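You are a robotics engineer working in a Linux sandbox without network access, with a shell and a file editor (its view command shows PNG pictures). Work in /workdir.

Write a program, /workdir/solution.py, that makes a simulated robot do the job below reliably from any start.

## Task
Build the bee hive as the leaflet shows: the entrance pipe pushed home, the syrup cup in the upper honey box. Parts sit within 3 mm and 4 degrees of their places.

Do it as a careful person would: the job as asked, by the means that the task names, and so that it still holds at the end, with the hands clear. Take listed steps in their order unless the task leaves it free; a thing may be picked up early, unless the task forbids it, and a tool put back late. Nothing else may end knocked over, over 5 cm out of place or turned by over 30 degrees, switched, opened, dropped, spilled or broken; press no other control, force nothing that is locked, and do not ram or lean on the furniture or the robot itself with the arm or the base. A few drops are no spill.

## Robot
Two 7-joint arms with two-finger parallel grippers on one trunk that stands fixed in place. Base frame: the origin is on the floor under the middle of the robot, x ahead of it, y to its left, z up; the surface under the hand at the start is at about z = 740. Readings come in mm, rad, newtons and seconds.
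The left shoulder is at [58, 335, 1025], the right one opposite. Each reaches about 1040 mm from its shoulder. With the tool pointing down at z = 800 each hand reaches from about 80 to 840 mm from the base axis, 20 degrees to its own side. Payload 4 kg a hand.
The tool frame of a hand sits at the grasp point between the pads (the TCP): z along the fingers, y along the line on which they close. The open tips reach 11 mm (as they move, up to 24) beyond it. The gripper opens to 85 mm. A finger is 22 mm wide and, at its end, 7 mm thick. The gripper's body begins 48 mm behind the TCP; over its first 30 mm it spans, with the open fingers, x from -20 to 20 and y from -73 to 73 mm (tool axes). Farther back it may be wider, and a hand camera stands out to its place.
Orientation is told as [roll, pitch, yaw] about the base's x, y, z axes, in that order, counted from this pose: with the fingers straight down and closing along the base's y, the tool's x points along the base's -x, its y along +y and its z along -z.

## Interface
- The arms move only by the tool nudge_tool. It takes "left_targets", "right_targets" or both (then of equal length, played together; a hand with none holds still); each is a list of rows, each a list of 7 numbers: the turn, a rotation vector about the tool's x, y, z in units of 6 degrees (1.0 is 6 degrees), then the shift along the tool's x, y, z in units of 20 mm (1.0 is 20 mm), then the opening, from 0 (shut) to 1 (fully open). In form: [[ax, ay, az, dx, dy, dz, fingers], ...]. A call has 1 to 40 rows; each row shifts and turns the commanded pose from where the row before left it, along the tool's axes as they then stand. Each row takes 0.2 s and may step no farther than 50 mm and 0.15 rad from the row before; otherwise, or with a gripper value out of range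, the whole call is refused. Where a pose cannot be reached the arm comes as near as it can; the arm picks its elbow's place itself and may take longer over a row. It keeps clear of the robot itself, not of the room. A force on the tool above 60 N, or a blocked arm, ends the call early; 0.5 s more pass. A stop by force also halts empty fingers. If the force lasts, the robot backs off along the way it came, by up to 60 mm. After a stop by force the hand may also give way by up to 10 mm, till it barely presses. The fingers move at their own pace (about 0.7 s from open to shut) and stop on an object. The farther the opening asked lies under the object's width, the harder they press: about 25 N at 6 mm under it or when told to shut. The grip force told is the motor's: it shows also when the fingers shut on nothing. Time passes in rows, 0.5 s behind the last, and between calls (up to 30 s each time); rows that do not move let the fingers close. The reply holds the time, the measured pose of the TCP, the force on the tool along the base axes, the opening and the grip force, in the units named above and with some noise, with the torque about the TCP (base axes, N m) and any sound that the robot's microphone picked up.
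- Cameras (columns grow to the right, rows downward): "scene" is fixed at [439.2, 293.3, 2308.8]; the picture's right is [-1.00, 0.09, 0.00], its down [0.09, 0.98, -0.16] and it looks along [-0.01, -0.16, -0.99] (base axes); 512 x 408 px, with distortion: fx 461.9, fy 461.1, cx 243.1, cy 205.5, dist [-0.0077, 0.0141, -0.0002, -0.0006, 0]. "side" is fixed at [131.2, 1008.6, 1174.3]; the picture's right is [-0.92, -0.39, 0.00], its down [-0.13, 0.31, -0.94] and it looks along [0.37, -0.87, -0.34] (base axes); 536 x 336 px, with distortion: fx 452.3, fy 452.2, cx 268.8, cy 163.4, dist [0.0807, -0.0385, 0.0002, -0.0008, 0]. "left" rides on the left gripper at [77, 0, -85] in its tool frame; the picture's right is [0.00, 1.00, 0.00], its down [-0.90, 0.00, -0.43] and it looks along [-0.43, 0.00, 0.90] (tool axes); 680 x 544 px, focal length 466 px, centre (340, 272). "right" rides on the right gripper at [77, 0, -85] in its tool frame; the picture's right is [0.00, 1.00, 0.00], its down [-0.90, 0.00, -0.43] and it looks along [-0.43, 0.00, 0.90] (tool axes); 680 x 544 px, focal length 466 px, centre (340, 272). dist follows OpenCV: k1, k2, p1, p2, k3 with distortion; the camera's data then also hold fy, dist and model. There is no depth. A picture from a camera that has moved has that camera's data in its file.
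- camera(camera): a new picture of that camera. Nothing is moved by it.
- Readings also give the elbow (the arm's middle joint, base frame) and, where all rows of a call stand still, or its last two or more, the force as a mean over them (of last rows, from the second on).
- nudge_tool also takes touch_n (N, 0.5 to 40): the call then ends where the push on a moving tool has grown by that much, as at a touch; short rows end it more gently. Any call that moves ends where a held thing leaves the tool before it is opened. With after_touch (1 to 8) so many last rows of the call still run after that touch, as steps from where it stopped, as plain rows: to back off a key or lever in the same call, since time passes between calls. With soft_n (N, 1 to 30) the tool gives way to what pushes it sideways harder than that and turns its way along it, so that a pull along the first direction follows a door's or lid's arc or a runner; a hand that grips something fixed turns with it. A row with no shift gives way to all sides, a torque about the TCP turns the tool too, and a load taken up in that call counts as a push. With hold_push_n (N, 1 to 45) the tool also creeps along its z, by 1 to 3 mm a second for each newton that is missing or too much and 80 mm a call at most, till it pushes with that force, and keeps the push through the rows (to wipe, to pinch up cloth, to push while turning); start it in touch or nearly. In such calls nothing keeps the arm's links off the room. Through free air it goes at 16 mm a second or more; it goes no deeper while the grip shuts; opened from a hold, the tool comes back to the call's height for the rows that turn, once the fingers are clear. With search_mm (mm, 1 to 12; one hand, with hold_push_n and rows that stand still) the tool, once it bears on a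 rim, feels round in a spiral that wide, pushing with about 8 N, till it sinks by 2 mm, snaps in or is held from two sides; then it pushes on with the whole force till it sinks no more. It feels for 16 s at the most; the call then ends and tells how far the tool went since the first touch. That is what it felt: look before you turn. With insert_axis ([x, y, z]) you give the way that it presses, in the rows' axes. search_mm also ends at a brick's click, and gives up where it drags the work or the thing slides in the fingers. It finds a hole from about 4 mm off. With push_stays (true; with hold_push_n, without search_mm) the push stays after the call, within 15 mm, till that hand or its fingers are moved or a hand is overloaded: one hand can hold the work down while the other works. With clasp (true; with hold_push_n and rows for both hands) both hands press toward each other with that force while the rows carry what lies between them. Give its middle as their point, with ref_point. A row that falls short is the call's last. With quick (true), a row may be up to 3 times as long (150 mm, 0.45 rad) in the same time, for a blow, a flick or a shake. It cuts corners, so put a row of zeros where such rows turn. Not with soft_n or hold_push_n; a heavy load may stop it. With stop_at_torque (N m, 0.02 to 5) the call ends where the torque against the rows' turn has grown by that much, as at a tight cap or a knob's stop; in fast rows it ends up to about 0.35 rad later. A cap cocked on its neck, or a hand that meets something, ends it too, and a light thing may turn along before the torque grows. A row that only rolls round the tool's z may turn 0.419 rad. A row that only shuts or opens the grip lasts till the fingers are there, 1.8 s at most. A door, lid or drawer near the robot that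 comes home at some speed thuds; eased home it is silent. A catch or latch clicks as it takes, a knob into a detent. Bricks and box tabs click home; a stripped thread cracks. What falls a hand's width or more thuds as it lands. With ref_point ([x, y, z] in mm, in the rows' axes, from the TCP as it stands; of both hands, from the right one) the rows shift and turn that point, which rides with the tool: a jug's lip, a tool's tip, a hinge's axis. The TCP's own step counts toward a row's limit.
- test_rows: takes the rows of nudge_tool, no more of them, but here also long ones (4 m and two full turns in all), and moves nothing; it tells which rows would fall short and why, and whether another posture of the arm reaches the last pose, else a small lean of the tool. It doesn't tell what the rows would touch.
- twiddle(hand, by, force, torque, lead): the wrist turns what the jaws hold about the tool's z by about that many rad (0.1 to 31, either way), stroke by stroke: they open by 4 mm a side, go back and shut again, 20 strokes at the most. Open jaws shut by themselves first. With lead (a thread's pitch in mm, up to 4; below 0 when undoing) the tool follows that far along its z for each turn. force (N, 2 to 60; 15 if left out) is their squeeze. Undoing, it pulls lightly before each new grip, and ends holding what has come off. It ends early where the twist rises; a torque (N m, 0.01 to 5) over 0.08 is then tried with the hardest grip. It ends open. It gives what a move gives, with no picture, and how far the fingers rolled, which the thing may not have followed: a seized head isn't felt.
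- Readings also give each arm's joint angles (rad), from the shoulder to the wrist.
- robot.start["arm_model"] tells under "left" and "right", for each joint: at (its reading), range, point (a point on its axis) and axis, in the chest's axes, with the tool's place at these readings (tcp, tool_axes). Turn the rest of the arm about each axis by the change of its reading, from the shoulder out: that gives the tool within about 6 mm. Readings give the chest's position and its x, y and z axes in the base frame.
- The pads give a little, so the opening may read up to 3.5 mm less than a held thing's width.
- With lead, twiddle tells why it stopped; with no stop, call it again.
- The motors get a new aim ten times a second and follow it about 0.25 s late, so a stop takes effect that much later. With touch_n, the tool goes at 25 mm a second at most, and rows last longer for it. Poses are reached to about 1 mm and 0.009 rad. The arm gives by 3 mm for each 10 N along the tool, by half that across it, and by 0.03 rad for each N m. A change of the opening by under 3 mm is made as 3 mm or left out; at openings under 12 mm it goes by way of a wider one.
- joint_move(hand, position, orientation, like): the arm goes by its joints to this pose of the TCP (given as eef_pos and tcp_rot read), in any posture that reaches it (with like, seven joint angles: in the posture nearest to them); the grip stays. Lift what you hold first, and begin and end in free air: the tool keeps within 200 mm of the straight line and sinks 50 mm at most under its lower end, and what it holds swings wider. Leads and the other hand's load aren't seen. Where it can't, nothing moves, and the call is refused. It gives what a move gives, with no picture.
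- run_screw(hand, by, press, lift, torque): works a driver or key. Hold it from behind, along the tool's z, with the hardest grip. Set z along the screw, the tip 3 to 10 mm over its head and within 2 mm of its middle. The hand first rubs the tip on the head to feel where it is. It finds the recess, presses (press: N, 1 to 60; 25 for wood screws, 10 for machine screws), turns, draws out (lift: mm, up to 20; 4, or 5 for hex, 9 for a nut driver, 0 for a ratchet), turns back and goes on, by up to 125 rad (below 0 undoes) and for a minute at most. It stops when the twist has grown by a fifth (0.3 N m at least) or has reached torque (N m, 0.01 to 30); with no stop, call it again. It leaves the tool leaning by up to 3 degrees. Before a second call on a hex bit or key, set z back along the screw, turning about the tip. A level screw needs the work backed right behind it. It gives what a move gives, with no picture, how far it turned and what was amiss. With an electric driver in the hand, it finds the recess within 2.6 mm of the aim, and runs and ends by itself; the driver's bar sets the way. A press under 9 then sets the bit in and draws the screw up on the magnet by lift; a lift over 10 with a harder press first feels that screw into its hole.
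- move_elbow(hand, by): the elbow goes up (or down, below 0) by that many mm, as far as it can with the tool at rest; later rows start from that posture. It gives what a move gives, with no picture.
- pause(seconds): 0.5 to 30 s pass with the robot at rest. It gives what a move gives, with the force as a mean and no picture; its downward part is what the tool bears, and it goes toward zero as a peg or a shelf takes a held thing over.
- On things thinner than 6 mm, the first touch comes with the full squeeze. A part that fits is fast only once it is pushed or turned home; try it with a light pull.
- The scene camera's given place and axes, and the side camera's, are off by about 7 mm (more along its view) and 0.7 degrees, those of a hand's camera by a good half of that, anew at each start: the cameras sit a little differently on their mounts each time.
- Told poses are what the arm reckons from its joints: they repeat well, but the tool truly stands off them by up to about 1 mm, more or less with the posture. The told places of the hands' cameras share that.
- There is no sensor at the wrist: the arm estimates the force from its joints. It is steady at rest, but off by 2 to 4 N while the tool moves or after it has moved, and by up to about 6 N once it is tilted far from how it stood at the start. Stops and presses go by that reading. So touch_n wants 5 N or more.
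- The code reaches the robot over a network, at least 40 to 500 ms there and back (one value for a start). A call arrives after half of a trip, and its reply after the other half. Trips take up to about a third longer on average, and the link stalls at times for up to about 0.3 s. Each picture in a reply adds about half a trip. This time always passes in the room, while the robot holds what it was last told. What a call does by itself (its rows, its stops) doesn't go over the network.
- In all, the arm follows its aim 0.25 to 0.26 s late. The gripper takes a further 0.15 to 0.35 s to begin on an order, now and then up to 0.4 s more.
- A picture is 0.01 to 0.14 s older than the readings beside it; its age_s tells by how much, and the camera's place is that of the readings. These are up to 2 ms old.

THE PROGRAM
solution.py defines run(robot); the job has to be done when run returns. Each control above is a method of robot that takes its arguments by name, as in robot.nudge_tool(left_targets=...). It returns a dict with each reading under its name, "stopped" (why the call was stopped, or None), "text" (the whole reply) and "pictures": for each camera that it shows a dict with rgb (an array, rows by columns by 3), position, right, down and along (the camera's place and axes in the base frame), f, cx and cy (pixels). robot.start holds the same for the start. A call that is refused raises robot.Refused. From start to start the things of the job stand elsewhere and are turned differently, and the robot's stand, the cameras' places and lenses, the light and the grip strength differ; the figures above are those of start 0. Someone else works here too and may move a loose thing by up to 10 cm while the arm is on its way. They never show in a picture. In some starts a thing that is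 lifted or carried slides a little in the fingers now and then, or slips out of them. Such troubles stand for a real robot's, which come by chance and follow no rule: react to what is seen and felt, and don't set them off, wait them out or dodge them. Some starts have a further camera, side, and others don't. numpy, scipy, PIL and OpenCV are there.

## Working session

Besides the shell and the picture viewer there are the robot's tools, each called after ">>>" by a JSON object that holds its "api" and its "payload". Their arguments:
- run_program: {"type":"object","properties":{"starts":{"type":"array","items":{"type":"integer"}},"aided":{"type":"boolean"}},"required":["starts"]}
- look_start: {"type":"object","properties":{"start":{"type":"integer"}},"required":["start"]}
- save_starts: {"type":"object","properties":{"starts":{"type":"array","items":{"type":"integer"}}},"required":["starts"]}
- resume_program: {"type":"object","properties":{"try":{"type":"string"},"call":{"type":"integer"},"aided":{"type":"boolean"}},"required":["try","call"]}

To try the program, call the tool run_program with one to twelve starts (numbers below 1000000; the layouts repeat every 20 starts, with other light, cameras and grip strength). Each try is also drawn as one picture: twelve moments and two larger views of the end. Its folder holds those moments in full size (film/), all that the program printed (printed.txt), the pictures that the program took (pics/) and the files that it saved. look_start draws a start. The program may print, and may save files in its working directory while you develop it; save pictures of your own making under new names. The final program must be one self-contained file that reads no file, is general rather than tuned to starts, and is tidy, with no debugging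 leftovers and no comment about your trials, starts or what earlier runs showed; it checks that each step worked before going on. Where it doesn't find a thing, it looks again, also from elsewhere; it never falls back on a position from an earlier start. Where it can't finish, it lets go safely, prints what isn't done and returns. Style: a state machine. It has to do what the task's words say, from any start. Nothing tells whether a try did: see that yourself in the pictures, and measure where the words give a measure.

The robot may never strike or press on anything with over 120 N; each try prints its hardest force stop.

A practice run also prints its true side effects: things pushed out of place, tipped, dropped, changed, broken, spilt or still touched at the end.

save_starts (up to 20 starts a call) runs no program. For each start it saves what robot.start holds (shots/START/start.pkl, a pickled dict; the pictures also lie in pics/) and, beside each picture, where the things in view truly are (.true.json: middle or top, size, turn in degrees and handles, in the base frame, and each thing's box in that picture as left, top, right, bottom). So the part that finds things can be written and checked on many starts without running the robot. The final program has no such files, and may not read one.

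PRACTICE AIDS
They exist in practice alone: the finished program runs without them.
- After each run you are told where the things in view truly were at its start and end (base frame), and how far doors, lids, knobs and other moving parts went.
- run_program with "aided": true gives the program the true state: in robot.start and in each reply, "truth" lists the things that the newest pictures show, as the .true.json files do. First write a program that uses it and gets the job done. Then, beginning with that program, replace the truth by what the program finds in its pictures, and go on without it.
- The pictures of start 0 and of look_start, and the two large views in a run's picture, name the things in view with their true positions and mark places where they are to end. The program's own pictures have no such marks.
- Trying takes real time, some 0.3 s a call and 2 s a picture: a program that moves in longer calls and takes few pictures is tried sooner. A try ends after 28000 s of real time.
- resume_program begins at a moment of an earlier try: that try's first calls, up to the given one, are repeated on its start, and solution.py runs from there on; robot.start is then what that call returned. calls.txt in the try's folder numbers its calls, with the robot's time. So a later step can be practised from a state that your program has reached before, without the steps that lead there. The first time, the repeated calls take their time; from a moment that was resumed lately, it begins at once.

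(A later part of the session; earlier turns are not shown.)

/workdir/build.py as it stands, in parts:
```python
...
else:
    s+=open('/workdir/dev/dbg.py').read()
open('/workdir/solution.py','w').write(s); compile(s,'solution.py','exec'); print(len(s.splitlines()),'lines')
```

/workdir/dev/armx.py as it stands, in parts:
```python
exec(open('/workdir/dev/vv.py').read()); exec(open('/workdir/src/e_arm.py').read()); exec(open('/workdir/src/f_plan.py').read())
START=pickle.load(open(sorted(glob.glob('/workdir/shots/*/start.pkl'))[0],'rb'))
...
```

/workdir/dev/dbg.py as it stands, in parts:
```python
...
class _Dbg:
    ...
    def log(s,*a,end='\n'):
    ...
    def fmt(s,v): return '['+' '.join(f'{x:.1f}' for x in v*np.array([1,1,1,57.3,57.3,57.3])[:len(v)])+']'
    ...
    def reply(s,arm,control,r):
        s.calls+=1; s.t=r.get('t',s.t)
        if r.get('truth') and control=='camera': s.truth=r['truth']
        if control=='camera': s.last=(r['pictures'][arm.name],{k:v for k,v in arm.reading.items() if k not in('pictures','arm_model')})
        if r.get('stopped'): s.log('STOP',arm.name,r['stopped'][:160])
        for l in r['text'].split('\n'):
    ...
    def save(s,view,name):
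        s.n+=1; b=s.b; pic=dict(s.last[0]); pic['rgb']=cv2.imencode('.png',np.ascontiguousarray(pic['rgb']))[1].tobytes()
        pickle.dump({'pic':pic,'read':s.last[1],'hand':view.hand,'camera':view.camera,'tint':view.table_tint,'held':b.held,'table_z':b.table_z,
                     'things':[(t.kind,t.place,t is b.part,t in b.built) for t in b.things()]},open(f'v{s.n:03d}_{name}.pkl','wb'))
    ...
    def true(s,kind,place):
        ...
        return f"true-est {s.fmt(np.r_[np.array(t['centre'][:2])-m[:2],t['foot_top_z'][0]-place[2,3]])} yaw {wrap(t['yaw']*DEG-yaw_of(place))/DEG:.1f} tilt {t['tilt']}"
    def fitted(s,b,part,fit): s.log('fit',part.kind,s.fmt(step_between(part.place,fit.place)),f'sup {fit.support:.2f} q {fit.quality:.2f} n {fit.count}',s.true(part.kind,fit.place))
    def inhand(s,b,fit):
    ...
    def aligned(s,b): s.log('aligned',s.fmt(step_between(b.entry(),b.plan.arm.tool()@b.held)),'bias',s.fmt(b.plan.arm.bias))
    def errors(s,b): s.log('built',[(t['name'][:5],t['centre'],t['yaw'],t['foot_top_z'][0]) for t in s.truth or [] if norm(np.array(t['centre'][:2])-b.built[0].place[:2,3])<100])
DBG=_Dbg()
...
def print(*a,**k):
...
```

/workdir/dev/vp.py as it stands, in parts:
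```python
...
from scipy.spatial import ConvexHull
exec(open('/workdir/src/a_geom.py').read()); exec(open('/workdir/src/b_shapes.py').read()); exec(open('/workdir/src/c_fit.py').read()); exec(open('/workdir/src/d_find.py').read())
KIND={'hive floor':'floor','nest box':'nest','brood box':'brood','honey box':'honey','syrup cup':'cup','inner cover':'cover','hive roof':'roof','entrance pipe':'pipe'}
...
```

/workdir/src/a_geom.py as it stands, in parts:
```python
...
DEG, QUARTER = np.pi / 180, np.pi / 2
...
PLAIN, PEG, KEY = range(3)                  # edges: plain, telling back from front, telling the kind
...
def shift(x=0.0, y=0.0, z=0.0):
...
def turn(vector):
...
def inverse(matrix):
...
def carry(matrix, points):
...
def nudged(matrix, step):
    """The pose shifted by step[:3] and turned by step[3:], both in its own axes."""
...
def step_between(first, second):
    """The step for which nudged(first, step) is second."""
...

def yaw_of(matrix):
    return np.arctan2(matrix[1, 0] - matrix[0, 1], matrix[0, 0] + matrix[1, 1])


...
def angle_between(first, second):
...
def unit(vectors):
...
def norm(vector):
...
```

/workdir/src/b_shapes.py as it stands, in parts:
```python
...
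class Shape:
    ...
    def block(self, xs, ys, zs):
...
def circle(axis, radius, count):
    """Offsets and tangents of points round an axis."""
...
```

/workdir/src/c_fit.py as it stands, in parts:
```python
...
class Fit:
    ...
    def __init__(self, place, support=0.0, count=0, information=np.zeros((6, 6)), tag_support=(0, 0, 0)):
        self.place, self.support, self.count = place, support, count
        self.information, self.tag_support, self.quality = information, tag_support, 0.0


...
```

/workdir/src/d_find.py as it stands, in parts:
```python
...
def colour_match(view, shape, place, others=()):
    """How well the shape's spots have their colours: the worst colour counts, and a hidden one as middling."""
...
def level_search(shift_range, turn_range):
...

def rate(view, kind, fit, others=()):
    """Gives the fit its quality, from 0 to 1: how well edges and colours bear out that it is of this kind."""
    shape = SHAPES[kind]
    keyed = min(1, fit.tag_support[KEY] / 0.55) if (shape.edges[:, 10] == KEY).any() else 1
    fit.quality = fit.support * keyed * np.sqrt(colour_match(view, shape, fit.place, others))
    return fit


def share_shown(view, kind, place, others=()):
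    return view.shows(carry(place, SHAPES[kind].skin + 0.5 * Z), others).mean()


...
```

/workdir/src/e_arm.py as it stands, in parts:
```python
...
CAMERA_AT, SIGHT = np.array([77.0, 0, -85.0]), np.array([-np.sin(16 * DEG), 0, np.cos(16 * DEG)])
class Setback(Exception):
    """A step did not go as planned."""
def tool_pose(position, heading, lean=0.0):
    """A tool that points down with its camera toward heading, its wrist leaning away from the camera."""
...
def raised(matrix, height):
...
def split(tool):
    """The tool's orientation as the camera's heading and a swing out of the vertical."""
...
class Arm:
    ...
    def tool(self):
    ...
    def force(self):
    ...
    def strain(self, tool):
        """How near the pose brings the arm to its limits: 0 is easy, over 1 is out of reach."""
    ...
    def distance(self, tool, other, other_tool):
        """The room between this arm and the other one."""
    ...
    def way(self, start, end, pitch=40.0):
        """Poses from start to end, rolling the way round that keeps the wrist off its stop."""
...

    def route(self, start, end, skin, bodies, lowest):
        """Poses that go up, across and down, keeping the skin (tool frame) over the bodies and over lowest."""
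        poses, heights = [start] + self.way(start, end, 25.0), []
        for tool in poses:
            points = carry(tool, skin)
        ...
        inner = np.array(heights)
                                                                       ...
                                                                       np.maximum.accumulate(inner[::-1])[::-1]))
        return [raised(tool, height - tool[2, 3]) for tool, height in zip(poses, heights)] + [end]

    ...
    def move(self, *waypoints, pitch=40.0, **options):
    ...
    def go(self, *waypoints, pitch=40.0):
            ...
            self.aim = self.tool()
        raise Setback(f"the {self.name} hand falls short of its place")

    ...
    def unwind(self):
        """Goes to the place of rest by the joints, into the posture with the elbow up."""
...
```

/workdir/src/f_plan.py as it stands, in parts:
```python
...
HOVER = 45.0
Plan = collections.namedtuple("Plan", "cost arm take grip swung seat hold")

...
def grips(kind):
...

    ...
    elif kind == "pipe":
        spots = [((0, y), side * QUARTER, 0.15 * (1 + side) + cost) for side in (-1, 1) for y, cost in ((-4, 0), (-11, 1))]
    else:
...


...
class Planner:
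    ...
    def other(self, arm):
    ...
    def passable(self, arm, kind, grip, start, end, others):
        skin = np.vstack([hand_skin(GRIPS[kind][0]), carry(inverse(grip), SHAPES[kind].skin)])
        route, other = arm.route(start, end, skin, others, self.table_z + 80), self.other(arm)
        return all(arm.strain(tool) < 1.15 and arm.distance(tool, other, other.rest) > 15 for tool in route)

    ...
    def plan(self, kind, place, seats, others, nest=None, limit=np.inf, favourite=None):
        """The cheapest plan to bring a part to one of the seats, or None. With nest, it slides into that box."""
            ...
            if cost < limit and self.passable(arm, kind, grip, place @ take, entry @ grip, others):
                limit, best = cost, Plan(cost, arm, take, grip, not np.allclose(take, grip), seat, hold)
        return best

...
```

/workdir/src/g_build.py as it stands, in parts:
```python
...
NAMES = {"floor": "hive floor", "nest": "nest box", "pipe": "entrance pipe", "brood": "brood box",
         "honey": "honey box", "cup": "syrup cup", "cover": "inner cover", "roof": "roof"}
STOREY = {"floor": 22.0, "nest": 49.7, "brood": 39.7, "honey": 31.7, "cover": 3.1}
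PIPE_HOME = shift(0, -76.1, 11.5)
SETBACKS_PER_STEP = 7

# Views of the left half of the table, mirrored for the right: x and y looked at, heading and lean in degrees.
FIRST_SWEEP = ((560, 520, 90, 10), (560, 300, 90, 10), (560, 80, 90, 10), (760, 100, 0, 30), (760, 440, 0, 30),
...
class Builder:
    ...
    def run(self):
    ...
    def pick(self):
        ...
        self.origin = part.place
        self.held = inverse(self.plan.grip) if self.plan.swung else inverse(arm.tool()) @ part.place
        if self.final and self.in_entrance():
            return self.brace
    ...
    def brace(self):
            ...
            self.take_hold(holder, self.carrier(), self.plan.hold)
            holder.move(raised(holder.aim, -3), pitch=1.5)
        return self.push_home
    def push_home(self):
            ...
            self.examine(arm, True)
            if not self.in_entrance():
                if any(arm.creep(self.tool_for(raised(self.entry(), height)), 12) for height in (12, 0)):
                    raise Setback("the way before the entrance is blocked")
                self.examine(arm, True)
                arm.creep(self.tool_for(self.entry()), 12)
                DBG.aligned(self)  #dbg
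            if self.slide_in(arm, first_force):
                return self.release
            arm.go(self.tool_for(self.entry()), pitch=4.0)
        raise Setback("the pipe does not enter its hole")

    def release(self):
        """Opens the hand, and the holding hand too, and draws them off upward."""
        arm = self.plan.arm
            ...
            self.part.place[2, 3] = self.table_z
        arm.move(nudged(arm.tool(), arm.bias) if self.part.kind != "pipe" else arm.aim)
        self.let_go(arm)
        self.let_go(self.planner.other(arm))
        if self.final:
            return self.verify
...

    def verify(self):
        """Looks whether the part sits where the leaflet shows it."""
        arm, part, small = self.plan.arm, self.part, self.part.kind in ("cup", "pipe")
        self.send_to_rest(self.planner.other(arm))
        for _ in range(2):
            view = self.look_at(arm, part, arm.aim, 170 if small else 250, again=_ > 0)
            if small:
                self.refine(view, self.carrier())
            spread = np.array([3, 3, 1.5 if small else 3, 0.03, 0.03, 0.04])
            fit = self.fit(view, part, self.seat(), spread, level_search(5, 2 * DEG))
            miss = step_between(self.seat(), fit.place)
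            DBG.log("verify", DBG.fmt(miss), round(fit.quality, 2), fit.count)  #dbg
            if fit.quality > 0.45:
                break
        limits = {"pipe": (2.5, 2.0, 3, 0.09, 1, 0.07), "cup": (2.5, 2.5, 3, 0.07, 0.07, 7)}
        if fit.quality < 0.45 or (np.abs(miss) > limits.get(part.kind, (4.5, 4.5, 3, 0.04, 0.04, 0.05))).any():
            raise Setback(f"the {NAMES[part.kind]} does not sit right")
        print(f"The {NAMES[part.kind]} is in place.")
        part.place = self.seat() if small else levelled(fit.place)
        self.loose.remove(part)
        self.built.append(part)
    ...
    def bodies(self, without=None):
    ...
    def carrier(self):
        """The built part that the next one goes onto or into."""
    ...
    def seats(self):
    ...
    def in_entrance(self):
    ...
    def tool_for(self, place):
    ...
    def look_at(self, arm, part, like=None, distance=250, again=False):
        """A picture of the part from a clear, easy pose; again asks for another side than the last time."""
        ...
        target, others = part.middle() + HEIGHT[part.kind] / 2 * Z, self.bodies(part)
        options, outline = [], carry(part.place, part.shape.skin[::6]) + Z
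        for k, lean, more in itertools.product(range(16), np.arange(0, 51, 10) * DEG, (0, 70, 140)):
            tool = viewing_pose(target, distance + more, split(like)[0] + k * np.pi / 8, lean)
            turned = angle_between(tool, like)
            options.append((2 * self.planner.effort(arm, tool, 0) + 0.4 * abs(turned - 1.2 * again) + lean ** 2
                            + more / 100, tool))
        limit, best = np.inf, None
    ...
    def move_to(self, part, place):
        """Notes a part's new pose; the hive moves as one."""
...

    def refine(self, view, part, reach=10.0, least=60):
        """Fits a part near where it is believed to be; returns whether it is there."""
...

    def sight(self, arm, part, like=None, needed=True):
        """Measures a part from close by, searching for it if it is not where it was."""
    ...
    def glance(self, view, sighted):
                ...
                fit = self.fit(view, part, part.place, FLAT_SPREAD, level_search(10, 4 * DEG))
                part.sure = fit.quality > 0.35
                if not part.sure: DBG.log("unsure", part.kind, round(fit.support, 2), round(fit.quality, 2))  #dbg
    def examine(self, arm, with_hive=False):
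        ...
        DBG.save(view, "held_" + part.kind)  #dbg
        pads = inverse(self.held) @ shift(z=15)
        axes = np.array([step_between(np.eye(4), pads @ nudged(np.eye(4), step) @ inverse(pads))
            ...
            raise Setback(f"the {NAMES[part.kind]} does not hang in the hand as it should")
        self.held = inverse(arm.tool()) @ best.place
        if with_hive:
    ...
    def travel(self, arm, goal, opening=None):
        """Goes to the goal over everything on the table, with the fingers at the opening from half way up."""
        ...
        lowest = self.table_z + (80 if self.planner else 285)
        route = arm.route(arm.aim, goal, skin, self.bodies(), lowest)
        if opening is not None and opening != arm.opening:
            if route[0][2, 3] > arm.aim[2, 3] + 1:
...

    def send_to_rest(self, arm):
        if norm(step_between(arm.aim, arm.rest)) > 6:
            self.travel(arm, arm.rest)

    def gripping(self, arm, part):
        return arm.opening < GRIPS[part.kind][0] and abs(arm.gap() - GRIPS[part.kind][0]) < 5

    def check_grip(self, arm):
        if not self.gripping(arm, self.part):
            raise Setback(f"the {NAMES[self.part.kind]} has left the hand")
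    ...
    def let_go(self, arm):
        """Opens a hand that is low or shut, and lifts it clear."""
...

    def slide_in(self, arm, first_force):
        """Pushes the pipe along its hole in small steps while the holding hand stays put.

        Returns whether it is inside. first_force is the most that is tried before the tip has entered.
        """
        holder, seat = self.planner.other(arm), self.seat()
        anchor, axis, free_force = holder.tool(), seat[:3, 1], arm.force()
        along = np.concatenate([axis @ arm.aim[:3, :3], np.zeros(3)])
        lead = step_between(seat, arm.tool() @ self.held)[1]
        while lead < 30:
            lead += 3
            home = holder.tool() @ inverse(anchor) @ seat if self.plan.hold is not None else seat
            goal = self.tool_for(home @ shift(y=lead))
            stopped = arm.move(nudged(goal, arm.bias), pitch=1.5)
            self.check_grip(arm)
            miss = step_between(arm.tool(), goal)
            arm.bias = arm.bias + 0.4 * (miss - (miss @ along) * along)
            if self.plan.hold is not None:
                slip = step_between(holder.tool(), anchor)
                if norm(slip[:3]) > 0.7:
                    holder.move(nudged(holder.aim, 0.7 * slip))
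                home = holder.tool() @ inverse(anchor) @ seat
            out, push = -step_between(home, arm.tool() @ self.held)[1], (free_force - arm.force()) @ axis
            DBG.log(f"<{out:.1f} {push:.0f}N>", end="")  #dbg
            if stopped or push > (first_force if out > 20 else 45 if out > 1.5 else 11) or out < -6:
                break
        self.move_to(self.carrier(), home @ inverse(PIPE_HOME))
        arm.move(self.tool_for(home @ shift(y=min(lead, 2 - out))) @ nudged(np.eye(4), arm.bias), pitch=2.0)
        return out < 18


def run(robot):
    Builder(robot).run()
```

```bash
cd /workdir; cat > dev/ed.py <<'EOF'
def sub(f,a,b,n=1):
    f='/workdir/src/'+f if not f.startswith('/') else f
    s=open(f).read(); assert s.count(a)>=1,(f,a); assert n==0 or s.count(a)==1,(f,'many',a); open(f,'w').write(s.replace(a,b))
def cut(f,start,end,new):
    f='/workdir/src/'+f; s=open(f).read(); assert s.count(start)==1,(f,start,s.count(start)); i=s.index(start); j=s.index(end,i+1) if end else len(s); open(f,'w').write(s[:i]+new+s[j:])
EOF
python3 - <<'EOF'
exec(open('/workdir/dev/ed.py').read())
sub('a_geom.py','''def yaw_of(matrix):''','''def steps_about(frame):
    """Six unit steps, as rows: the shifts along a frame's axes and the turns about them."""
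    axes = frame[:3, :3].T
    return np.block([[axes, np.zeros((3, 3))], [np.cross(frame[:3, 3], axes), axes]])


def yaw_of(matrix):''')
sub('c_fit.py','''        self.information, self.tag_support, self.quality = information, tag_support, 0.0''','''        self.information, self.tag_support, self.presence, self.quality = information, tag_support, 0.0, 0.0''')
cut('d_find.py','def rate(','def share_shown','''def rate(view, kind, fit, others=()):
    """Rates from 0 to 1 how well the picture bears out that a thing is there, and that it is of this kind."""
    shape = SHAPES[kind]
    keyed = min(1, fit.tag_support[KEY] / 0.55) if (shape.edges[:, 10] == KEY).any() else 1
    colour = colour_match(view, shape, fit.place, others)
    fit.presence = fit.support * np.sqrt(min(1, colour / 0.7))
    fit.quality = fit.support * keyed * np.sqrt(colour)
    return fit


''')
cut('e_arm.py','    def route(self','        for tool in poses:','''    def route(self, corners, skin, bodies, lowest):
        """Poses that go up, along the corners and down, keeping the skin (tool frame) over bodies and lowest."""
        poses, heights = corners[:1], []
        for start, end in zip(corners, corners[1:]):
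            poses += self.way(start, end, 25.0)
''')
sub('e_arm.py','''for tool, height in zip(poses, heights)] + [end]''','''for tool, height in zip(poses, heights)] + corners[-1:]''')
sub('e_arm.py','''        if r.get''' if False else '''        raise Setback(f"the {self.name} hand falls short of its place")''','''        DBG.log(self.reading["text"].split("elbow")[1 + (self.side < 0)][:300], self.reading[self.name + "_joint angles"])  #dbg
        raise Setback(f"the {self.name} hand falls short of its place")''')
sub('f_plan.py','''arm.route(start, end, skin, others, self.table_z + 80)''','''arm.route([start, end], skin, others, self.table_z + 80)''')
sub('f_plan.py','''for y, cost in ((-4, 0), (-11, 1))]''','''for y, cost in ((-6.5, 0), (-11, 1))]''')

G='g_build.py'
sub(G,'''PIPE_HOME = shift(0, -76.1, 11.5)
''','''PIPE_HOME = shift(0, -76.1, 11.5)
PIPE_NECK = shift(0, 10.85, 11.85)          # where the pipe leaves its head
PIPE_DROOP = 4 * DEG                        # the play in the hole lets the head sink by that much
''')
sub(G,'''        self.held = inverse(self.plan.grip) if self.plan.swung else inverse(arm.tool()) @ part.place
''','''        along_pads = step_between(part.place @ self.plan.take, arm.tool()) * (1, 0, 1, 0, 1, 0)
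        self.held = inverse(nudged(self.plan.grip, along_pads))
''')
sub('f_plan.py','"cost arm take grip swung seat hold"','"cost arm take grip seat hold"')
sub('f_plan.py','Plan(cost, arm, take, grip, not np.allclose(take, grip), seat, hold)','Plan(cost, arm, take, grip, seat, hold)')
sub(G,'''            holder.move(raised(holder.aim, -3), pitch=1.5)''','''            holder.move(raised(holder.aim, -2))''')
sub(G,'''            if self.slide_in(arm, first_force):
                return self.release
''','''            if self.slide_in(arm, first_force):
                self.let_go(self.planner.other(arm))
                arm.move(shift(*1.5 * self.seat()[:3, 1]) @ arm.aim)
                return self.release
''')
sub(G,'''        """Opens the hand, and the holding hand too, and draws them off upward."""''','''        """Takes the load off the hand, opens it and draws it off upward."""''')
sub(G,'''        arm.move(nudged(arm.tool(), arm.bias) if self.part.kind != "pipe" else arm.aim)
        self.let_go(arm)
        self.let_go(self.planner.other(arm))
''','''        if not self.in_entrance():
            arm.move(nudged(arm.tool(), arm.bias))
        self.let_go(arm)
''')
cut(G,'    def verify(self):','        print(f"The {NAMES[part.kind]} is in place.")','''    def verify(self):
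        """Looks whether the part sits where the leaflet shows it."""
        arm, part, small = self.plan.arm, self.part, self.part.kind in ("cup", "pipe")
        for attempt in range(2):
            view = self.look_at(arm, part, arm.aim, 170 if small else 250, again=attempt > 0)
            if small:
                self.refine(view, self.carrier())
            if part.kind == "pipe":
                fit, miss = self.gauge_pipe(view)
            else:
                spread = np.array([3, 3, 1.5 if small else 3, 0.03, 0.03, 0.04])
                fit = self.fit(view, part, self.seat(), spread, level_search(5, 2 * DEG))
                miss = step_between(self.seat(), fit.place)
            DBG.log("verify", DBG.fmt(miss), round(fit.presence, 2), fit.count, DBG.true(part.kind, fit.place))  #dbg
            limits = {"pipe": (2.5, 2.2, 2.5, 0.14, 0.06, 0.05), "cup": (2.5, 2.5, 3, 0.07, 0.07, 7)}
            if fit.presence > 0.5 and (np.abs(miss) < limits.get(part.kind, (4.5, 4.5, 3, 0.04, 0.04, 0.05))).all():
                break
        else:
            raise Setback(f"the {NAMES[part.kind]} does not sit right")
''')
sub(G,'''        options, outline = [], carry(part.place, part.shape.skin[::6]) + Z
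''','''        options, outline = [], carry(part.place, part.shape.skin[::6]) + Z
        from_front = part is self.part and self.in_entrance()
''')
sub(G,'''            turned = angle_between(tool, like)
''','''            turned = angle_between(tool, like)
            frontal = unit(target - carry(tool, CAMERA_AT)) @ part.place[:3, 1]
''')
sub(G,'''                            + more / 100, tool))''','''                            + more / 100 + 4 * from_front * max(0, 0.55 - frontal), tool))''')
cut(G,'    def refine(self','    def sight(self','''    def gauge_pipe(self, view):
        """Fits the pipe in the entrance; returns the fit and its step from home, taken at the pipe's neck."""
        home, axes = self.seats()[0] @ PIPE_NECK, steps_about(PIPE_NECK)
        spread = np.array([0.6, 3, 0.6, 0.02, 0.1, 0.03])[:, None] * axes
        starts = [home @ shift(y=-out) @ turn(PIPE_DROOP * X) @ turn(roll * Y) @ inverse(PIPE_NECK)
                  for out in (2, 10, 18) for roll in (0, -0.2, 0.2)]
        fit = max((self.fit(view, self.part, start, spread, np.array([[1], [5], [0.1]]) * axes[[0, 1, 4]])
                   for start in starts), key=lambda fit: fit.presence)
        return fit, step_between(home, fit.place @ PIPE_NECK)

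    def refine(self, view, part, reach=10.0, least=60):
        """Fits a part near where it is believed to be; returns whether it is there."""
        small = part.kind in ("cup", "pipe")
        if part is self.part and self.in_entrance():
            fit, miss = self.gauge_pipe(view)
            fit.place = self.seats()[0] @ shift(y=miss[1])
        else:
            spread = np.array([5, 5, 0.4 if small else 1.5, 0.003, 0.003, 0.1])
            turn_range = reach * (1.2 if small else 0.4) * DEG
            fit = self.fit(view, part, part.place, spread, level_search(reach, turn_range))
            if fit.presence < 0.65:
                wider = self.fit(view, part, part.place, spread, level_search(reach + 15, turn_range))
                fit = wider if wider.presence > fit.presence + 0.1 else fit
        DBG.fitted(self, part, fit)  #dbg
        if fit.presence < 0.5 or fit.count < (least / 2 if small else least):
            return False
        self.move_to(part, fit.place)
        return True

''')
sub(G,'''                part.sure = fit.quality > 0.35''','''                part.sure = fit.presence > 0.42''')
cut(G,'''        pads = inverse(self.held) @ shift(z=15)''','''        self.held = inverse(arm.tool()) @ best.place''','''        start = arm.tool() @ self.held
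        axes = steps_about(inverse(start) @ tool_pose(carry(arm.tool(), 15 * Z), split(arm.tool())[0]))
        sunk, slid = (0.3, 0.3, 4, 0.006, 0.05, 0.006), (4, 1, 5, 0.03, 0.06, 0.03)
        best, found = None, -1
        for spread, ranges in ((sunk, (1, 4, 0.04)), (sunk, (1, 14, 0.12)), (slid, (7, 12, 0.12)), (slid, (15, 15, 0.3))):
            if found < 0.62:
                fit = self.fit(view, part, start, np.array(spread)[:, None] * axes,
                               np.array(ranges)[:, None] * axes[[0, 2, 4]])
                if max(fit.support, fit.tag_support[PLAIN]) > found + 0.1:
                    best, found = fit, max(fit.support, fit.tag_support[PLAIN])
        DBG.inhand(self, best)  #dbg
        if found < 0.42:
            raise Setback(f"the {NAMES[part.kind]} does not hang in the hand as it should")
''')
cut(G,'''        route = arm.route(arm.aim, goal''','''        if opening is not None and opening''','''        other, route, room = self.arms[arm is self.arms[0]], None, -np.inf
        detours = [[shift(*offset) @ end] for offset in 140 * circle(Z, 1, 8)[0] + 70 * Z for end in (goal, arm.aim)]
        for detour in [[]] + detours:
            if room < 30 and all(arm.strain(corner) < 1 for corner in detour):
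                poses = arm.route([arm.aim, *detour, goal], skin, self.bodies(), lowest)
                rooms = np.sort([arm.distance(tool, other, other.tool()) for tool in poses])
                if rooms[:3].mean() > room + 2:
                    route, room = poses, rooms[:3].mean()
                    if detour: DBG.log("detour", round(room))  #dbg
''')
cut(G,'''    def send_to_rest(self''','''    def gripping(''','''    def send_to_rest(self, arm):
        if norm(step_between(arm.aim, arm.rest)) > 6:
            try:
                self.travel(arm, arm.rest)
            except Setback:
                arm.move(raised(arm.tool(), max(0, arm.rest[2, 3] - arm.tool()[2, 3])))
                arm.unwind()

''')
cut(G,'''    def slide_in(self''','''def run(robot)''','''    def slide_in(self, arm, first_force):
        """Pushes the pipe along its hole in small steps, and eases off again; returns whether it is inside.

        first_force is the most that is tried before the tip has entered.
        """
        holder, seat = self.planner.other(arm), self.seat()
        anchor, axis, free_force = inverse(holder.tool()) @ seat, seat[:3, 1], arm.force()
        along = np.concatenate([axis @ arm.aim[:3, :3], np.zeros(3)])
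        last_force = min(45, 9 + 9 * self.setbacks)
        home, lead = seat, step_between(seat, arm.tool() @ self.held)[1]
        while lead < 30:
            lead += 3
            goal = self.tool_for(home @ shift(y=lead))
            stopped = arm.move(nudged(goal, arm.bias), pitch=1.5)
            self.check_grip(arm)
            miss = step_between(arm.tool(), goal)
            arm.bias = arm.bias + 0.4 * (miss - (miss @ along) * along)
            home = holder.tool() @ anchor if self.plan.hold is not None else seat
            out, push = -step_between(home, arm.tool() @ self.held)[1], (free_force - arm.force()) @ axis
            DBG.log(f"<{out:.1f} {push:.0f}N>", end="")  #dbg
            if stopped or push > (first_force if out > 20 else 45 if out > 4 else last_force) or out < -5:
                break
        arm.bias = arm.bias - (arm.bias @ along) * along
        arm.move(nudged(self.tool_for(home @ shift(y=-out)), arm.bias), pitch=2.0)
        self.move_to(self.carrier(), (holder.tool() @ anchor if self.plan.hold is not None else seat) @ inverse(PIPE_HOME))
        return out < 18


''')
s=open('/workdir/dev/dbg.py').read()
s=s.replace("f'sup {fit.support:.2f} q {fit.quality:.2f} n {fit.count}'","f'sup {fit.support:.2f} p {fit.presence:.2f} n {fit.count}'").replace("(t['name'][:5],t['centre'],t['yaw'],t['foot_top_z'][0])","(t['name'][:5],[int(x) for x in t['centre']],int(t['yaw']),t['tilt'])")
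s=s.replace("pickle.dump({'pic':pic,","pickle.dump({'truth':s.truth,'pic':pic,")
open('/workdir/dev/dbg.py','w').write(s)
EOF
python3 build.py; python3 -c "import ast;ast.parse(open('/workdir/solution.py').read())"; grep -n "swung" src/*
```

```text
1713 lines
```

>>> {"api": "run_program", "payload": {"starts": [1,3,4,5,6,7,8,9,10,11,12,13], "aided": true}}

```text
start 1: the program ran to its end; ended at 591 s after 332 calls; force stops 0; side effects: none; picture: runs/019_start1/film.png
truly, at the start (base frame, mm): hive floor middle [647.0, 23.0, 757.0], turned 97.0 degrees; nest box middle [441.0, 140.0, 771.0], turned 20.0 degrees; brood box middle [679.0, -214.0, 766.0], turned -89.0 degrees; honey box middle [473.0, -126.0, 762.0], turned -92.0 degrees; honey box middle [701.0, 252.0, 762.0], turned 89.0 degrees; syrup cup middle [411.0, 288.0, 752.0], turned -40.0 degrees; inner cover middle [531.0, 390.0, 750.0], turned 2.0 degrees; hive roof middle [692.0, -413.0, 772.0], turned 149.0 degrees; entrance pipe middle [408.0, -436.0, 752.0], turned 154.0 degrees
truly, at the end (base frame, mm): hive floor middle [557.0, 24.0, 757.0], turned 103.0 degrees; nest box middle [528.0, 25.0, 801.0], turned 105.0 degrees; brood box middle [679.0, -214.0, 766.0], turned -89.0 degrees; honey box middle [473.0, -126.0, 762.0], turned -92.0 degrees; honey box middle [701.0, 252.0, 762.0], turned 89.0 degrees; syrup cup middle [411.0, 288.0, 752.0], turned -40.0 degrees; inner cover middle [531.0, 390.0, 750.0], turned 2.0 degrees; hive roof middle [692.0, -413.0, 772.0], turned 149.0 degrees; entrance pipe middle [663.0, 36.0, 759.0], turned 100.0 degrees
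Setback: the entrance pipe is not where it was
Setback: the entrance pipe does not sit right
Setback: the nest box is not to be found
Setback: the nest box is not to be found
Setback: the nest box is not to be found
Setback: the nest box is not to be found
Setback: the nest box is not to be found
Setback: the nest box is not to be found
Not done: entrance pipe, brood box, honey box, honey box, syrup cup, inner cover, roof.

start 3: the program ran to its end; ended at 573 s after 328 calls; force stops 0; side effects: none; picture: runs/019_start3/film.png
truly, at the start (base frame, mm): hive floor middle [467.0, 70.0, 757.0], turned 126.0 degrees; nest box middle [399.0, 275.0, 771.0], turned -168.0 degrees; brood box middle [616.0, -162.0, 766.0], turned -61.0 degrees; honey box middle [417.0, -165.0, 762.0], turned 35.0 degrees; honey box middle [579.0, 280.0, 762.0], turned 92.0 degrees; syrup cup middle [367.0, 466.0, 752.0], turned -90.0 degrees; inner cover middle [674.0, 484.0, 750.0], turned 3.0 degrees; hive roof middle [584.0, -378.0, 772.0], turned 165.0 degrees; entrance pipe middle [410.0, -297.0, 752.0], turned -126.0 degrees
truly, at the end (base frame, mm): hive floor middle [464.0, 66.0, 757.0], turned 124.0 degrees; nest box middle [449.0, 55.0, 793.0], turned 124.0 degrees; brood box middle [449.0, 55.0, 838.0], turned 124.0 degrees; honey box middle [450.0, 55.0, 874.0], turned 124.0 degrees; honey box middle [451.0, 55.0, 906.0], turned 125.0 degrees; syrup cup middle [451.0, 54.0, 900.0], turned 168.0 degrees; inner cover middle [451.0, 55.0, 926.0], turned 125.0 degrees; hive roof middle [451.0, 55.0, 952.0], turned 124.0 degrees; entrance pipe middle [503.0, 91.0, 785.0], turned 124.0 degrees
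Setback: the right hand was stopped: stopped in row 6 (right hand): the held thing left the tool; the commanded pose is now the measured one
The hive is built.

start 4: the program ran to its end; ended at 523 s after 278 calls; force stops 0; side effects: none; picture: runs/019_start4/film.png
truly, at the start (base frame, mm): hive floor middle [627.0, 91.0, 757.0], turned -101.0 degrees; nest box middle [472.0, 257.0, 771.0], turned -86.0 degrees; brood box middle [690.0, -103.0, 766.0], turned -177.0 degrees; honey box middle [480.0, -137.0, 762.0], turned -129.0 degrees; honey box middle [692.0, 280.0, 762.0], turned -107.0 degrees; syrup cup middle [485.0, 428.0, 752.0], turned 59.0 degrees; inner cover middle [632.0, 465.0, 750.0], turned 87.0 degrees; hive roof middle [684.0, -346.0, 772.0], turned -175.0 degrees; entrance pipe middle [468.0, 99.0, 752.0], turned 98.0 degrees
truly, at the end (base frame, mm): hive floor middle [630.0, 91.0, 757.0], turned -101.0 degrees; nest box middle [648.0, 87.0, 793.0], turned -101.0 degrees; brood box middle [648.0, 87.0, 838.0], turned -102.0 degrees; honey box middle [649.0, 85.0, 906.0], turned -101.0 degrees; honey box middle [648.0, 86.0, 874.0], turned -102.0 degrees; syrup cup middle [649.0, 84.0, 900.0], turned -87.0 degrees; inner cover middle [648.0, 84.0, 926.0], turned -101.0 degrees; hive roof middle [648.0, 84.0, 952.0], turned -101.0 degrees; entrance pipe middle [584.0, 100.0, 785.0], turned -102.0 degrees
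The hive is built.

start 5: the program ran to its end; ended at 571 s after 324 calls; force stops 0; side effects: none; picture: runs/019_start5/film.png
truly, at the start (base frame, mm): hive floor middle [611.0, 47.0, 757.0], turned -88.0 degrees; nest box middle [500.0, 260.0, 771.0], turned 148.0 degrees; brood box middle [704.0, -149.0, 766.0], turned 24.0 degrees; honey box middle [510.0, -121.0, 762.0], turned -112.0 degrees; honey box middle [717.0, 206.0, 762.0], turned 96.0 degrees; syrup cup middle [542.0, 469.0, 752.0], turned -154.0 degrees; inner cover middle [800.0, 388.0, 750.0], turned 126.0 degrees; hive roof middle [653.0, -385.0, 772.0], turned 40.0 degrees; entrance pipe middle [493.0, -392.0, 752.0], turned -154.0 degrees
truly, at the end (base frame, mm): hive floor middle [614.0, 48.0, 757.0], turned -88.0 degrees; nest box middle [632.0, 49.0, 793.0], turned -88.0 degrees; brood box middle [633.0, 50.0, 838.0], turned -88.0 degrees; honey box middle [634.0, 50.0, 906.0], turned -88.0 degrees; honey box middle [633.0, 50.0, 874.0], turned -88.0 degrees; syrup cup middle [634.0, 50.0, 900.0], turned 118.0 degrees; inner cover middle [635.0, 50.0, 926.0], turned -88.0 degrees; hive roof middle [635.0, 50.0, 952.0], turned 92.0 degrees; entrance pipe middle [568.0, 47.0, 785.0], turned -88.0 degrees
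Setback: the right hand was stopped: stopped in row 4 (right hand): the held thing left the tool; the commanded pose is now the measured one
The hive is built.

start 6: the program ran to its end; ended at 530 s after 281 calls; force stops 0; side effects: none; picture: runs/019_start6/film.png
truly, at the start (base frame, mm): hive floor middle [608.0, 8.0, 757.0], turned -89.0 degrees; nest box middle [520.0, 161.0, 771.0], turned 92.0 degrees; brood box middle [702.0, -146.0, 766.0], turned 173.0 degrees; honey box middle [500.0, -174.0, 762.0], turned -109.0 degrees; honey box middle [705.0, 180.0, 762.0], turned 145.0 degrees; syrup cup middle [546.0, 397.0, 752.0], turned -108.0 degrees; inner cover middle [702.0, 420.0, 750.0], turned -42.0 degrees; hive roof middle [669.0, -377.0, 772.0], turned -108.0 degrees; entrance pipe middle [456.0, -360.0, 752.0], turned 24.0 degrees
truly, at the end (base frame, mm): hive floor middle [611.0, 11.0, 757.0], turned -90.0 degrees; nest box middle [629.0, 12.0, 793.0], turned -90.0 degrees; brood box middle [629.0, 12.0, 838.0], turned -90.0 degrees; honey box middle [630.0, 12.0, 906.0], turned -90.0 degrees; honey box middle [630.0, 12.0, 874.0], turned -90.0 degrees; syrup cup middle [631.0, 11.0, 900.0], turned 160.0 degrees; inner cover middle [630.0, 13.0, 926.0], turned -91.0 degrees; hive roof middle [631.0, 11.0, 952.0], turned -90.0 degrees; entrance pipe middle [564.0, 12.0, 785.0], turned -90.0 degrees
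The hive is built.

start 7: the program ran to its end; ended at 757 s after 434 calls; force stops 0; side effects: none; picture: runs/019_start7/film.png
truly, at the start (base frame, mm): hive floor middle [508.0, 141.0, 757.0], turned -85.0 degrees; nest box middle [384.0, 323.0, 771.0], turned 171.0 degrees; brood box middle [589.0, -59.0, 766.0], turned -121.0 degrees; honey box middle [411.0, -52.0, 762.0], turned -178.0 degrees; honey box middle [575.0, 324.0, 762.0], turned -69.0 degrees; syrup cup middle [432.0, 475.0, 752.0], turned -115.0 degrees; inner cover middle [650.0, 591.0, 750.0], turned 63.0 degrees; hive roof middle [581.0, -305.0, 772.0], turned -162.0 degrees; entrance pipe middle [410.0, -250.0, 752.0], turned -13.0 degrees
truly, at the end (base frame, mm): hive floor middle [566.0, 140.0, 757.0], turned -87.0 degrees; nest box middle [583.0, 141.0, 793.0], turned -86.0 degrees; brood box middle [583.0, 141.0, 838.0], turned -86.0 degrees; honey box middle [584.0, 140.0, 906.0], turned -86.0 degrees; honey box middle [584.0, 141.0, 874.0], turned -86.0 degrees; syrup cup middle [585.0, 141.0, 900.0], turned -156.0 degrees; inner cover middle [652.0, 592.0, 750.0], turned 61.0 degrees; hive roof middle [581.0, -305.0, 772.0], turned -162.0 degrees; entrance pipe middle [518.0, 137.0, 785.0], turned -86.0 degrees
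Setback: the entrance pipe does not sit right
Setback: the entrance pipe does not sit right
Setback: the entrance pipe does not sit right
Setback: the brood box is not where it was
Setback: the left hand falls short of its place
Setback: the inner cover does not hang in the hand as it should
Setback: the inner cover does not hang in the hand as it should
Setback: the inner cover does not hang in the hand as it should
Setback: the inner cover does not hang in the hand as it should
Setback: the inner cover does not hang in the hand as it should
Setback: the inner cover does not hang in the hand as it should
Setback: the inner cover does not hang in the hand as it should
Not done: inner cover, roof.

start 8: the program ran to its end; ended at 510 s after 288 calls; force stops 0; side effects: none; picture: runs/019_start8/film.png
truly, at the start (base frame, mm): hive floor middle [484.0, -64.0, 757.0], turned -178.0 degrees; nest box middle [588.0, 109.0, 771.0], turned -104.0 degrees; brood box middle [650.0, -327.0, 766.0], turned -117.0 degrees; honey box middle [482.0, -273.0, 762.0], turned -94.0 degrees; honey box middle [673.0, -102.0, 762.0], turned 108.0 degrees; syrup cup middle [436.0, 261.0, 752.0], turned 140.0 degrees; inner cover middle [709.0, 329.0, 750.0], turned 6.0 degrees; hive roof middle [598.0, -514.0, 772.0], turned 175.0 degrees; entrance pipe middle [468.0, -435.0, 752.0], turned -133.0 degrees
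truly, at the end (base frame, mm): hive floor middle [482.0, -66.0, 757.0], turned -177.0 degrees; nest box middle [482.0, -83.0, 793.0], turned -177.0 degrees; brood box middle [482.0, -83.0, 838.0], turned -177.0 degrees; honey box middle [483.0, -83.0, 906.0], turned -177.0 degrees; honey box middle [482.0, -82.0, 874.0], turned -177.0 degrees; syrup cup middle [482.0, -83.0, 900.0], turned 8.0 degrees; inner cover middle [482.0, -83.0, 926.0], turned -177.0 degrees; hive roof middle [482.0, -83.0, 952.0], turned 3.0 degrees; entrance pipe middle [479.0, -17.0, 785.0], turned -175.0 degrees
The hive is built.

start 9: the program ran to its end; ended at 639 s after 326 calls; force stops 0; side effects: none; picture: runs/019_start9/film.png
truly, at the start (base frame, mm): hive floor middle [432.0, -25.0, 757.0], turned 94.0 degrees; nest box middle [388.0, 138.0, 771.0], turned -91.0 degrees; brood box middle [526.0, -197.0, 766.0], turned -94.0 degrees; honey box middle [343.0, -217.0, 762.0], turned 126.0 degrees; honey box middle [559.0, 147.0, 762.0], turned 2.0 degrees; syrup cup middle [496.0, 275.0, 752.0], turned 85.0 degrees; inner cover middle [480.0, 444.0, 750.0], turned -62.0 degrees; hive roof middle [454.0, -418.0, 772.0], turned -10.0 degrees; entrance pipe middle [324.0, -427.0, 752.0], turned 31.0 degrees; hive leaflet middle [764.0, -73.0, 873.0], turned -100.0 degrees
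truly, at the end (base frame, mm): hive floor middle [426.0, -26.0, 757.0], turned 94.0 degrees; nest box middle [409.0, -28.0, 793.0], turned 94.0 degrees; brood box middle [410.0, -28.0, 838.0], turned 94.0 degrees; honey box middle [410.0, -28.0, 874.0], turned 95.0 degrees; honey box middle [409.0, -29.0, 906.0], turned 94.0 degrees; syrup cup middle [410.0, -29.0, 900.0], turned -45.0 degrees; inner cover middle [409.0, -29.0, 926.0], turned 94.0 degrees; hive roof middle [409.0, -29.0, 952.0], turned 94.0 degrees; entrance pipe middle [473.0, -23.0, 785.0], turned 94.0 degrees
Setback: the other hand has to take over
Setback: the honey box is not where it was
The hive is built.

start 10: the program ran to its end; ended at 631 s after 304 calls; force stops 0; side effects: none; picture: runs/019_start10/film.png
truly, at the start (base frame, mm): hive floor middle [525.0, -37.0, 757.0], turned -97.0 degrees; nest box middle [509.0, 197.0, 771.0], turned -177.0 degrees; brood box middle [734.0, -81.0, 766.0], turned -92.0 degrees; honey box middle [553.0, -254.0, 762.0], turned -136.0 degrees; honey box middle [711.0, 185.0, 762.0], turned -52.0 degrees; syrup cup middle [444.0, 356.0, 752.0], turned -111.0 degrees; inner cover middle [693.0, 396.0, 750.0], turned -55.0 degrees; hive roof middle [775.0, -459.0, 772.0], turned 161.0 degrees; entrance pipe middle [488.0, -453.0, 752.0], turned 49.0 degrees
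truly, at the end (base frame, mm): hive floor middle [529.0, -40.0, 757.0], turned -97.0 degrees; nest box middle [547.0, -43.0, 793.0], turned -97.0 degrees; brood box middle [548.0, -43.0, 838.0], turned -97.0 degrees; honey box middle [548.0, -44.0, 874.0], turned -97.0 degrees; honey box middle [549.0, -44.0, 906.0], turned -97.0 degrees; syrup cup middle [549.0, -45.0, 900.0], turned 133.0 degrees; inner cover middle [549.0, -45.0, 926.0], turned -97.0 degrees; hive roof middle [549.0, -44.0, 952.0], turned 83.0 degrees; entrance pipe middle [483.0, -36.0, 785.0], turned -97.0 degrees
Setback: the nest box is not where it was
The hive is built.

start 11: the program ran to its end; ended at 706 s after 342 calls; force stops 0; side effects: none; picture: runs/019_start11/film.png
truly, at the start (base frame, mm): hive floor middle [341.0, -13.0, 757.0], turned -7.0 degrees; nest box middle [352.0, 174.0, 771.0], turned 176.0 degrees; brood box middle [525.0, -200.0, 766.0], turned 5.0 degrees; honey box middle [329.0, -208.0, 762.0], turned -88.0 degrees; honey box middle [531.0, 136.0, 762.0], turned -143.0 degrees; syrup cup middle [466.0, 357.0, 752.0], turned 108.0 degrees; inner cover middle [636.0, 340.0, 750.0], turned -22.0 degrees; hive roof middle [534.0, -441.0, 772.0], turned -12.0 degrees; entrance pipe middle [351.0, -409.0, 752.0], turned 15.0 degrees; hive leaflet middle [789.0, -105.0, 873.0], turned -79.0 degrees
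truly, at the end (base frame, mm): hive floor middle [341.0, -3.0, 757.0], turned -7.0 degrees; nest box middle [343.0, 15.0, 793.0], turned -7.0 degrees; brood box middle [343.0, 15.0, 838.0], turned -6.0 degrees; honey box middle [344.0, 14.0, 874.0], turned -6.0 degrees; honey box middle [344.0, 14.0, 906.0], turned -6.0 degrees; syrup cup middle [344.0, 13.0, 900.0], turned 147.0 degrees; inner cover middle [344.0, 13.0, 926.0], turned -6.0 degrees; hive roof middle [344.0, 13.0, 952.0], turned 174.0 degrees; entrance pipe middle [336.0, -49.0, 785.0], turned -8.0 degrees
Setback: the right hand falls short of its place
The hive is built.

start 12: the program ran to its end; ended at 659 s after 326 calls; force stops 0; side effects: none; picture: runs/019_start12/film.png
truly, at the start (base frame, mm): hive floor middle [462.0, 82.0, 757.0], turned -92.0 degrees; nest box middle [319.0, 241.0, 771.0], turned -84.0 degrees; brood box middle [550.0, -97.0, 766.0], turned -84.0 degrees; honey box middle [370.0, -128.0, 762.0], turned 33.0 degrees; honey box middle [496.0, 276.0, 762.0], turned -62.0 degrees; syrup cup middle [288.0, 460.0, 752.0], turned 7.0 degrees; inner cover middle [632.0, 484.0, 750.0], turned -161.0 degrees; hive roof middle [462.0, -354.0, 772.0], turned 26.0 degrees; entrance pipe middle [319.0, -277.0, 752.0], turned 17.0 degrees; hive leaflet middle [781.0, 136.0, 873.0], turned -86.0 degrees
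truly, at the end (base frame, mm): hive floor middle [467.0, 83.0, 757.0], turned -93.0 degrees; nest box middle [486.0, 83.0, 793.0], turned -93.0 degrees; brood box middle [485.0, 83.0, 838.0], turned -93.0 degrees; honey box middle [485.0, 85.0, 906.0], turned -93.0 degrees; honey box middle [485.0, 84.0, 874.0], turned -93.0 degrees; syrup cup middle [485.0, 86.0, 900.0], turned 49.0 degrees; inner cover middle [484.0, 85.0, 926.0], turned -93.0 degrees; hive roof middle [484.0, 85.0, 952.0], turned -93.0 degrees; entrance pipe middle [421.0, 86.0, 785.0], turned -93.0 degrees
Setback: the inner cover does not hang in the hand as it should
The hive is built.

start 13: the program ran to its end; ended at 486 s after 279 calls; force stops 0; side effects: none; picture: runs/019_start13/film.png
truly, at the start (base frame, mm): hive floor middle [433.0, -52.0, 757.0], turned -179.0 degrees; nest box middle [431.0, 129.0, 771.0], turned 91.0 degrees; brood box middle [626.0, -124.0, 766.0], turned -72.0 degrees; honey box middle [442.0, -238.0, 762.0], turned -107.0 degrees; honey box middle [627.0, 63.0, 762.0], turned -99.0 degrees; syrup cup middle [711.0, 255.0, 752.0], turned 105.0 degrees; inner cover middle [603.0, 409.0, 750.0], turned 81.0 degrees; hive roof middle [646.0, -461.0, 772.0], turned 173.0 degrees; entrance pipe middle [457.0, -366.0, 752.0], turned -25.0 degrees
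truly, at the end (base frame, mm): hive floor middle [434.0, -55.0, 757.0], turned -179.0 degrees; nest box middle [434.0, -72.0, 793.0], turned -179.0 degrees; brood box middle [435.0, -72.0, 838.0], turned -179.0 degrees; honey box middle [435.0, -71.0, 874.0], turned -179.0 degrees; honey box middle [436.0, -72.0, 906.0], turned -180.0 degrees; syrup cup middle [436.0, -72.0, 900.0], turned -30.0 degrees; inner cover middle [436.0, -71.0, 926.0], turned -180.0 degrees; hive roof middle [437.0, -71.0, 952.0], turned 0.0 degrees; entrance pipe middle [433.0, -8.0, 785.0], turned -179.0 degrees
The hive is built.
```

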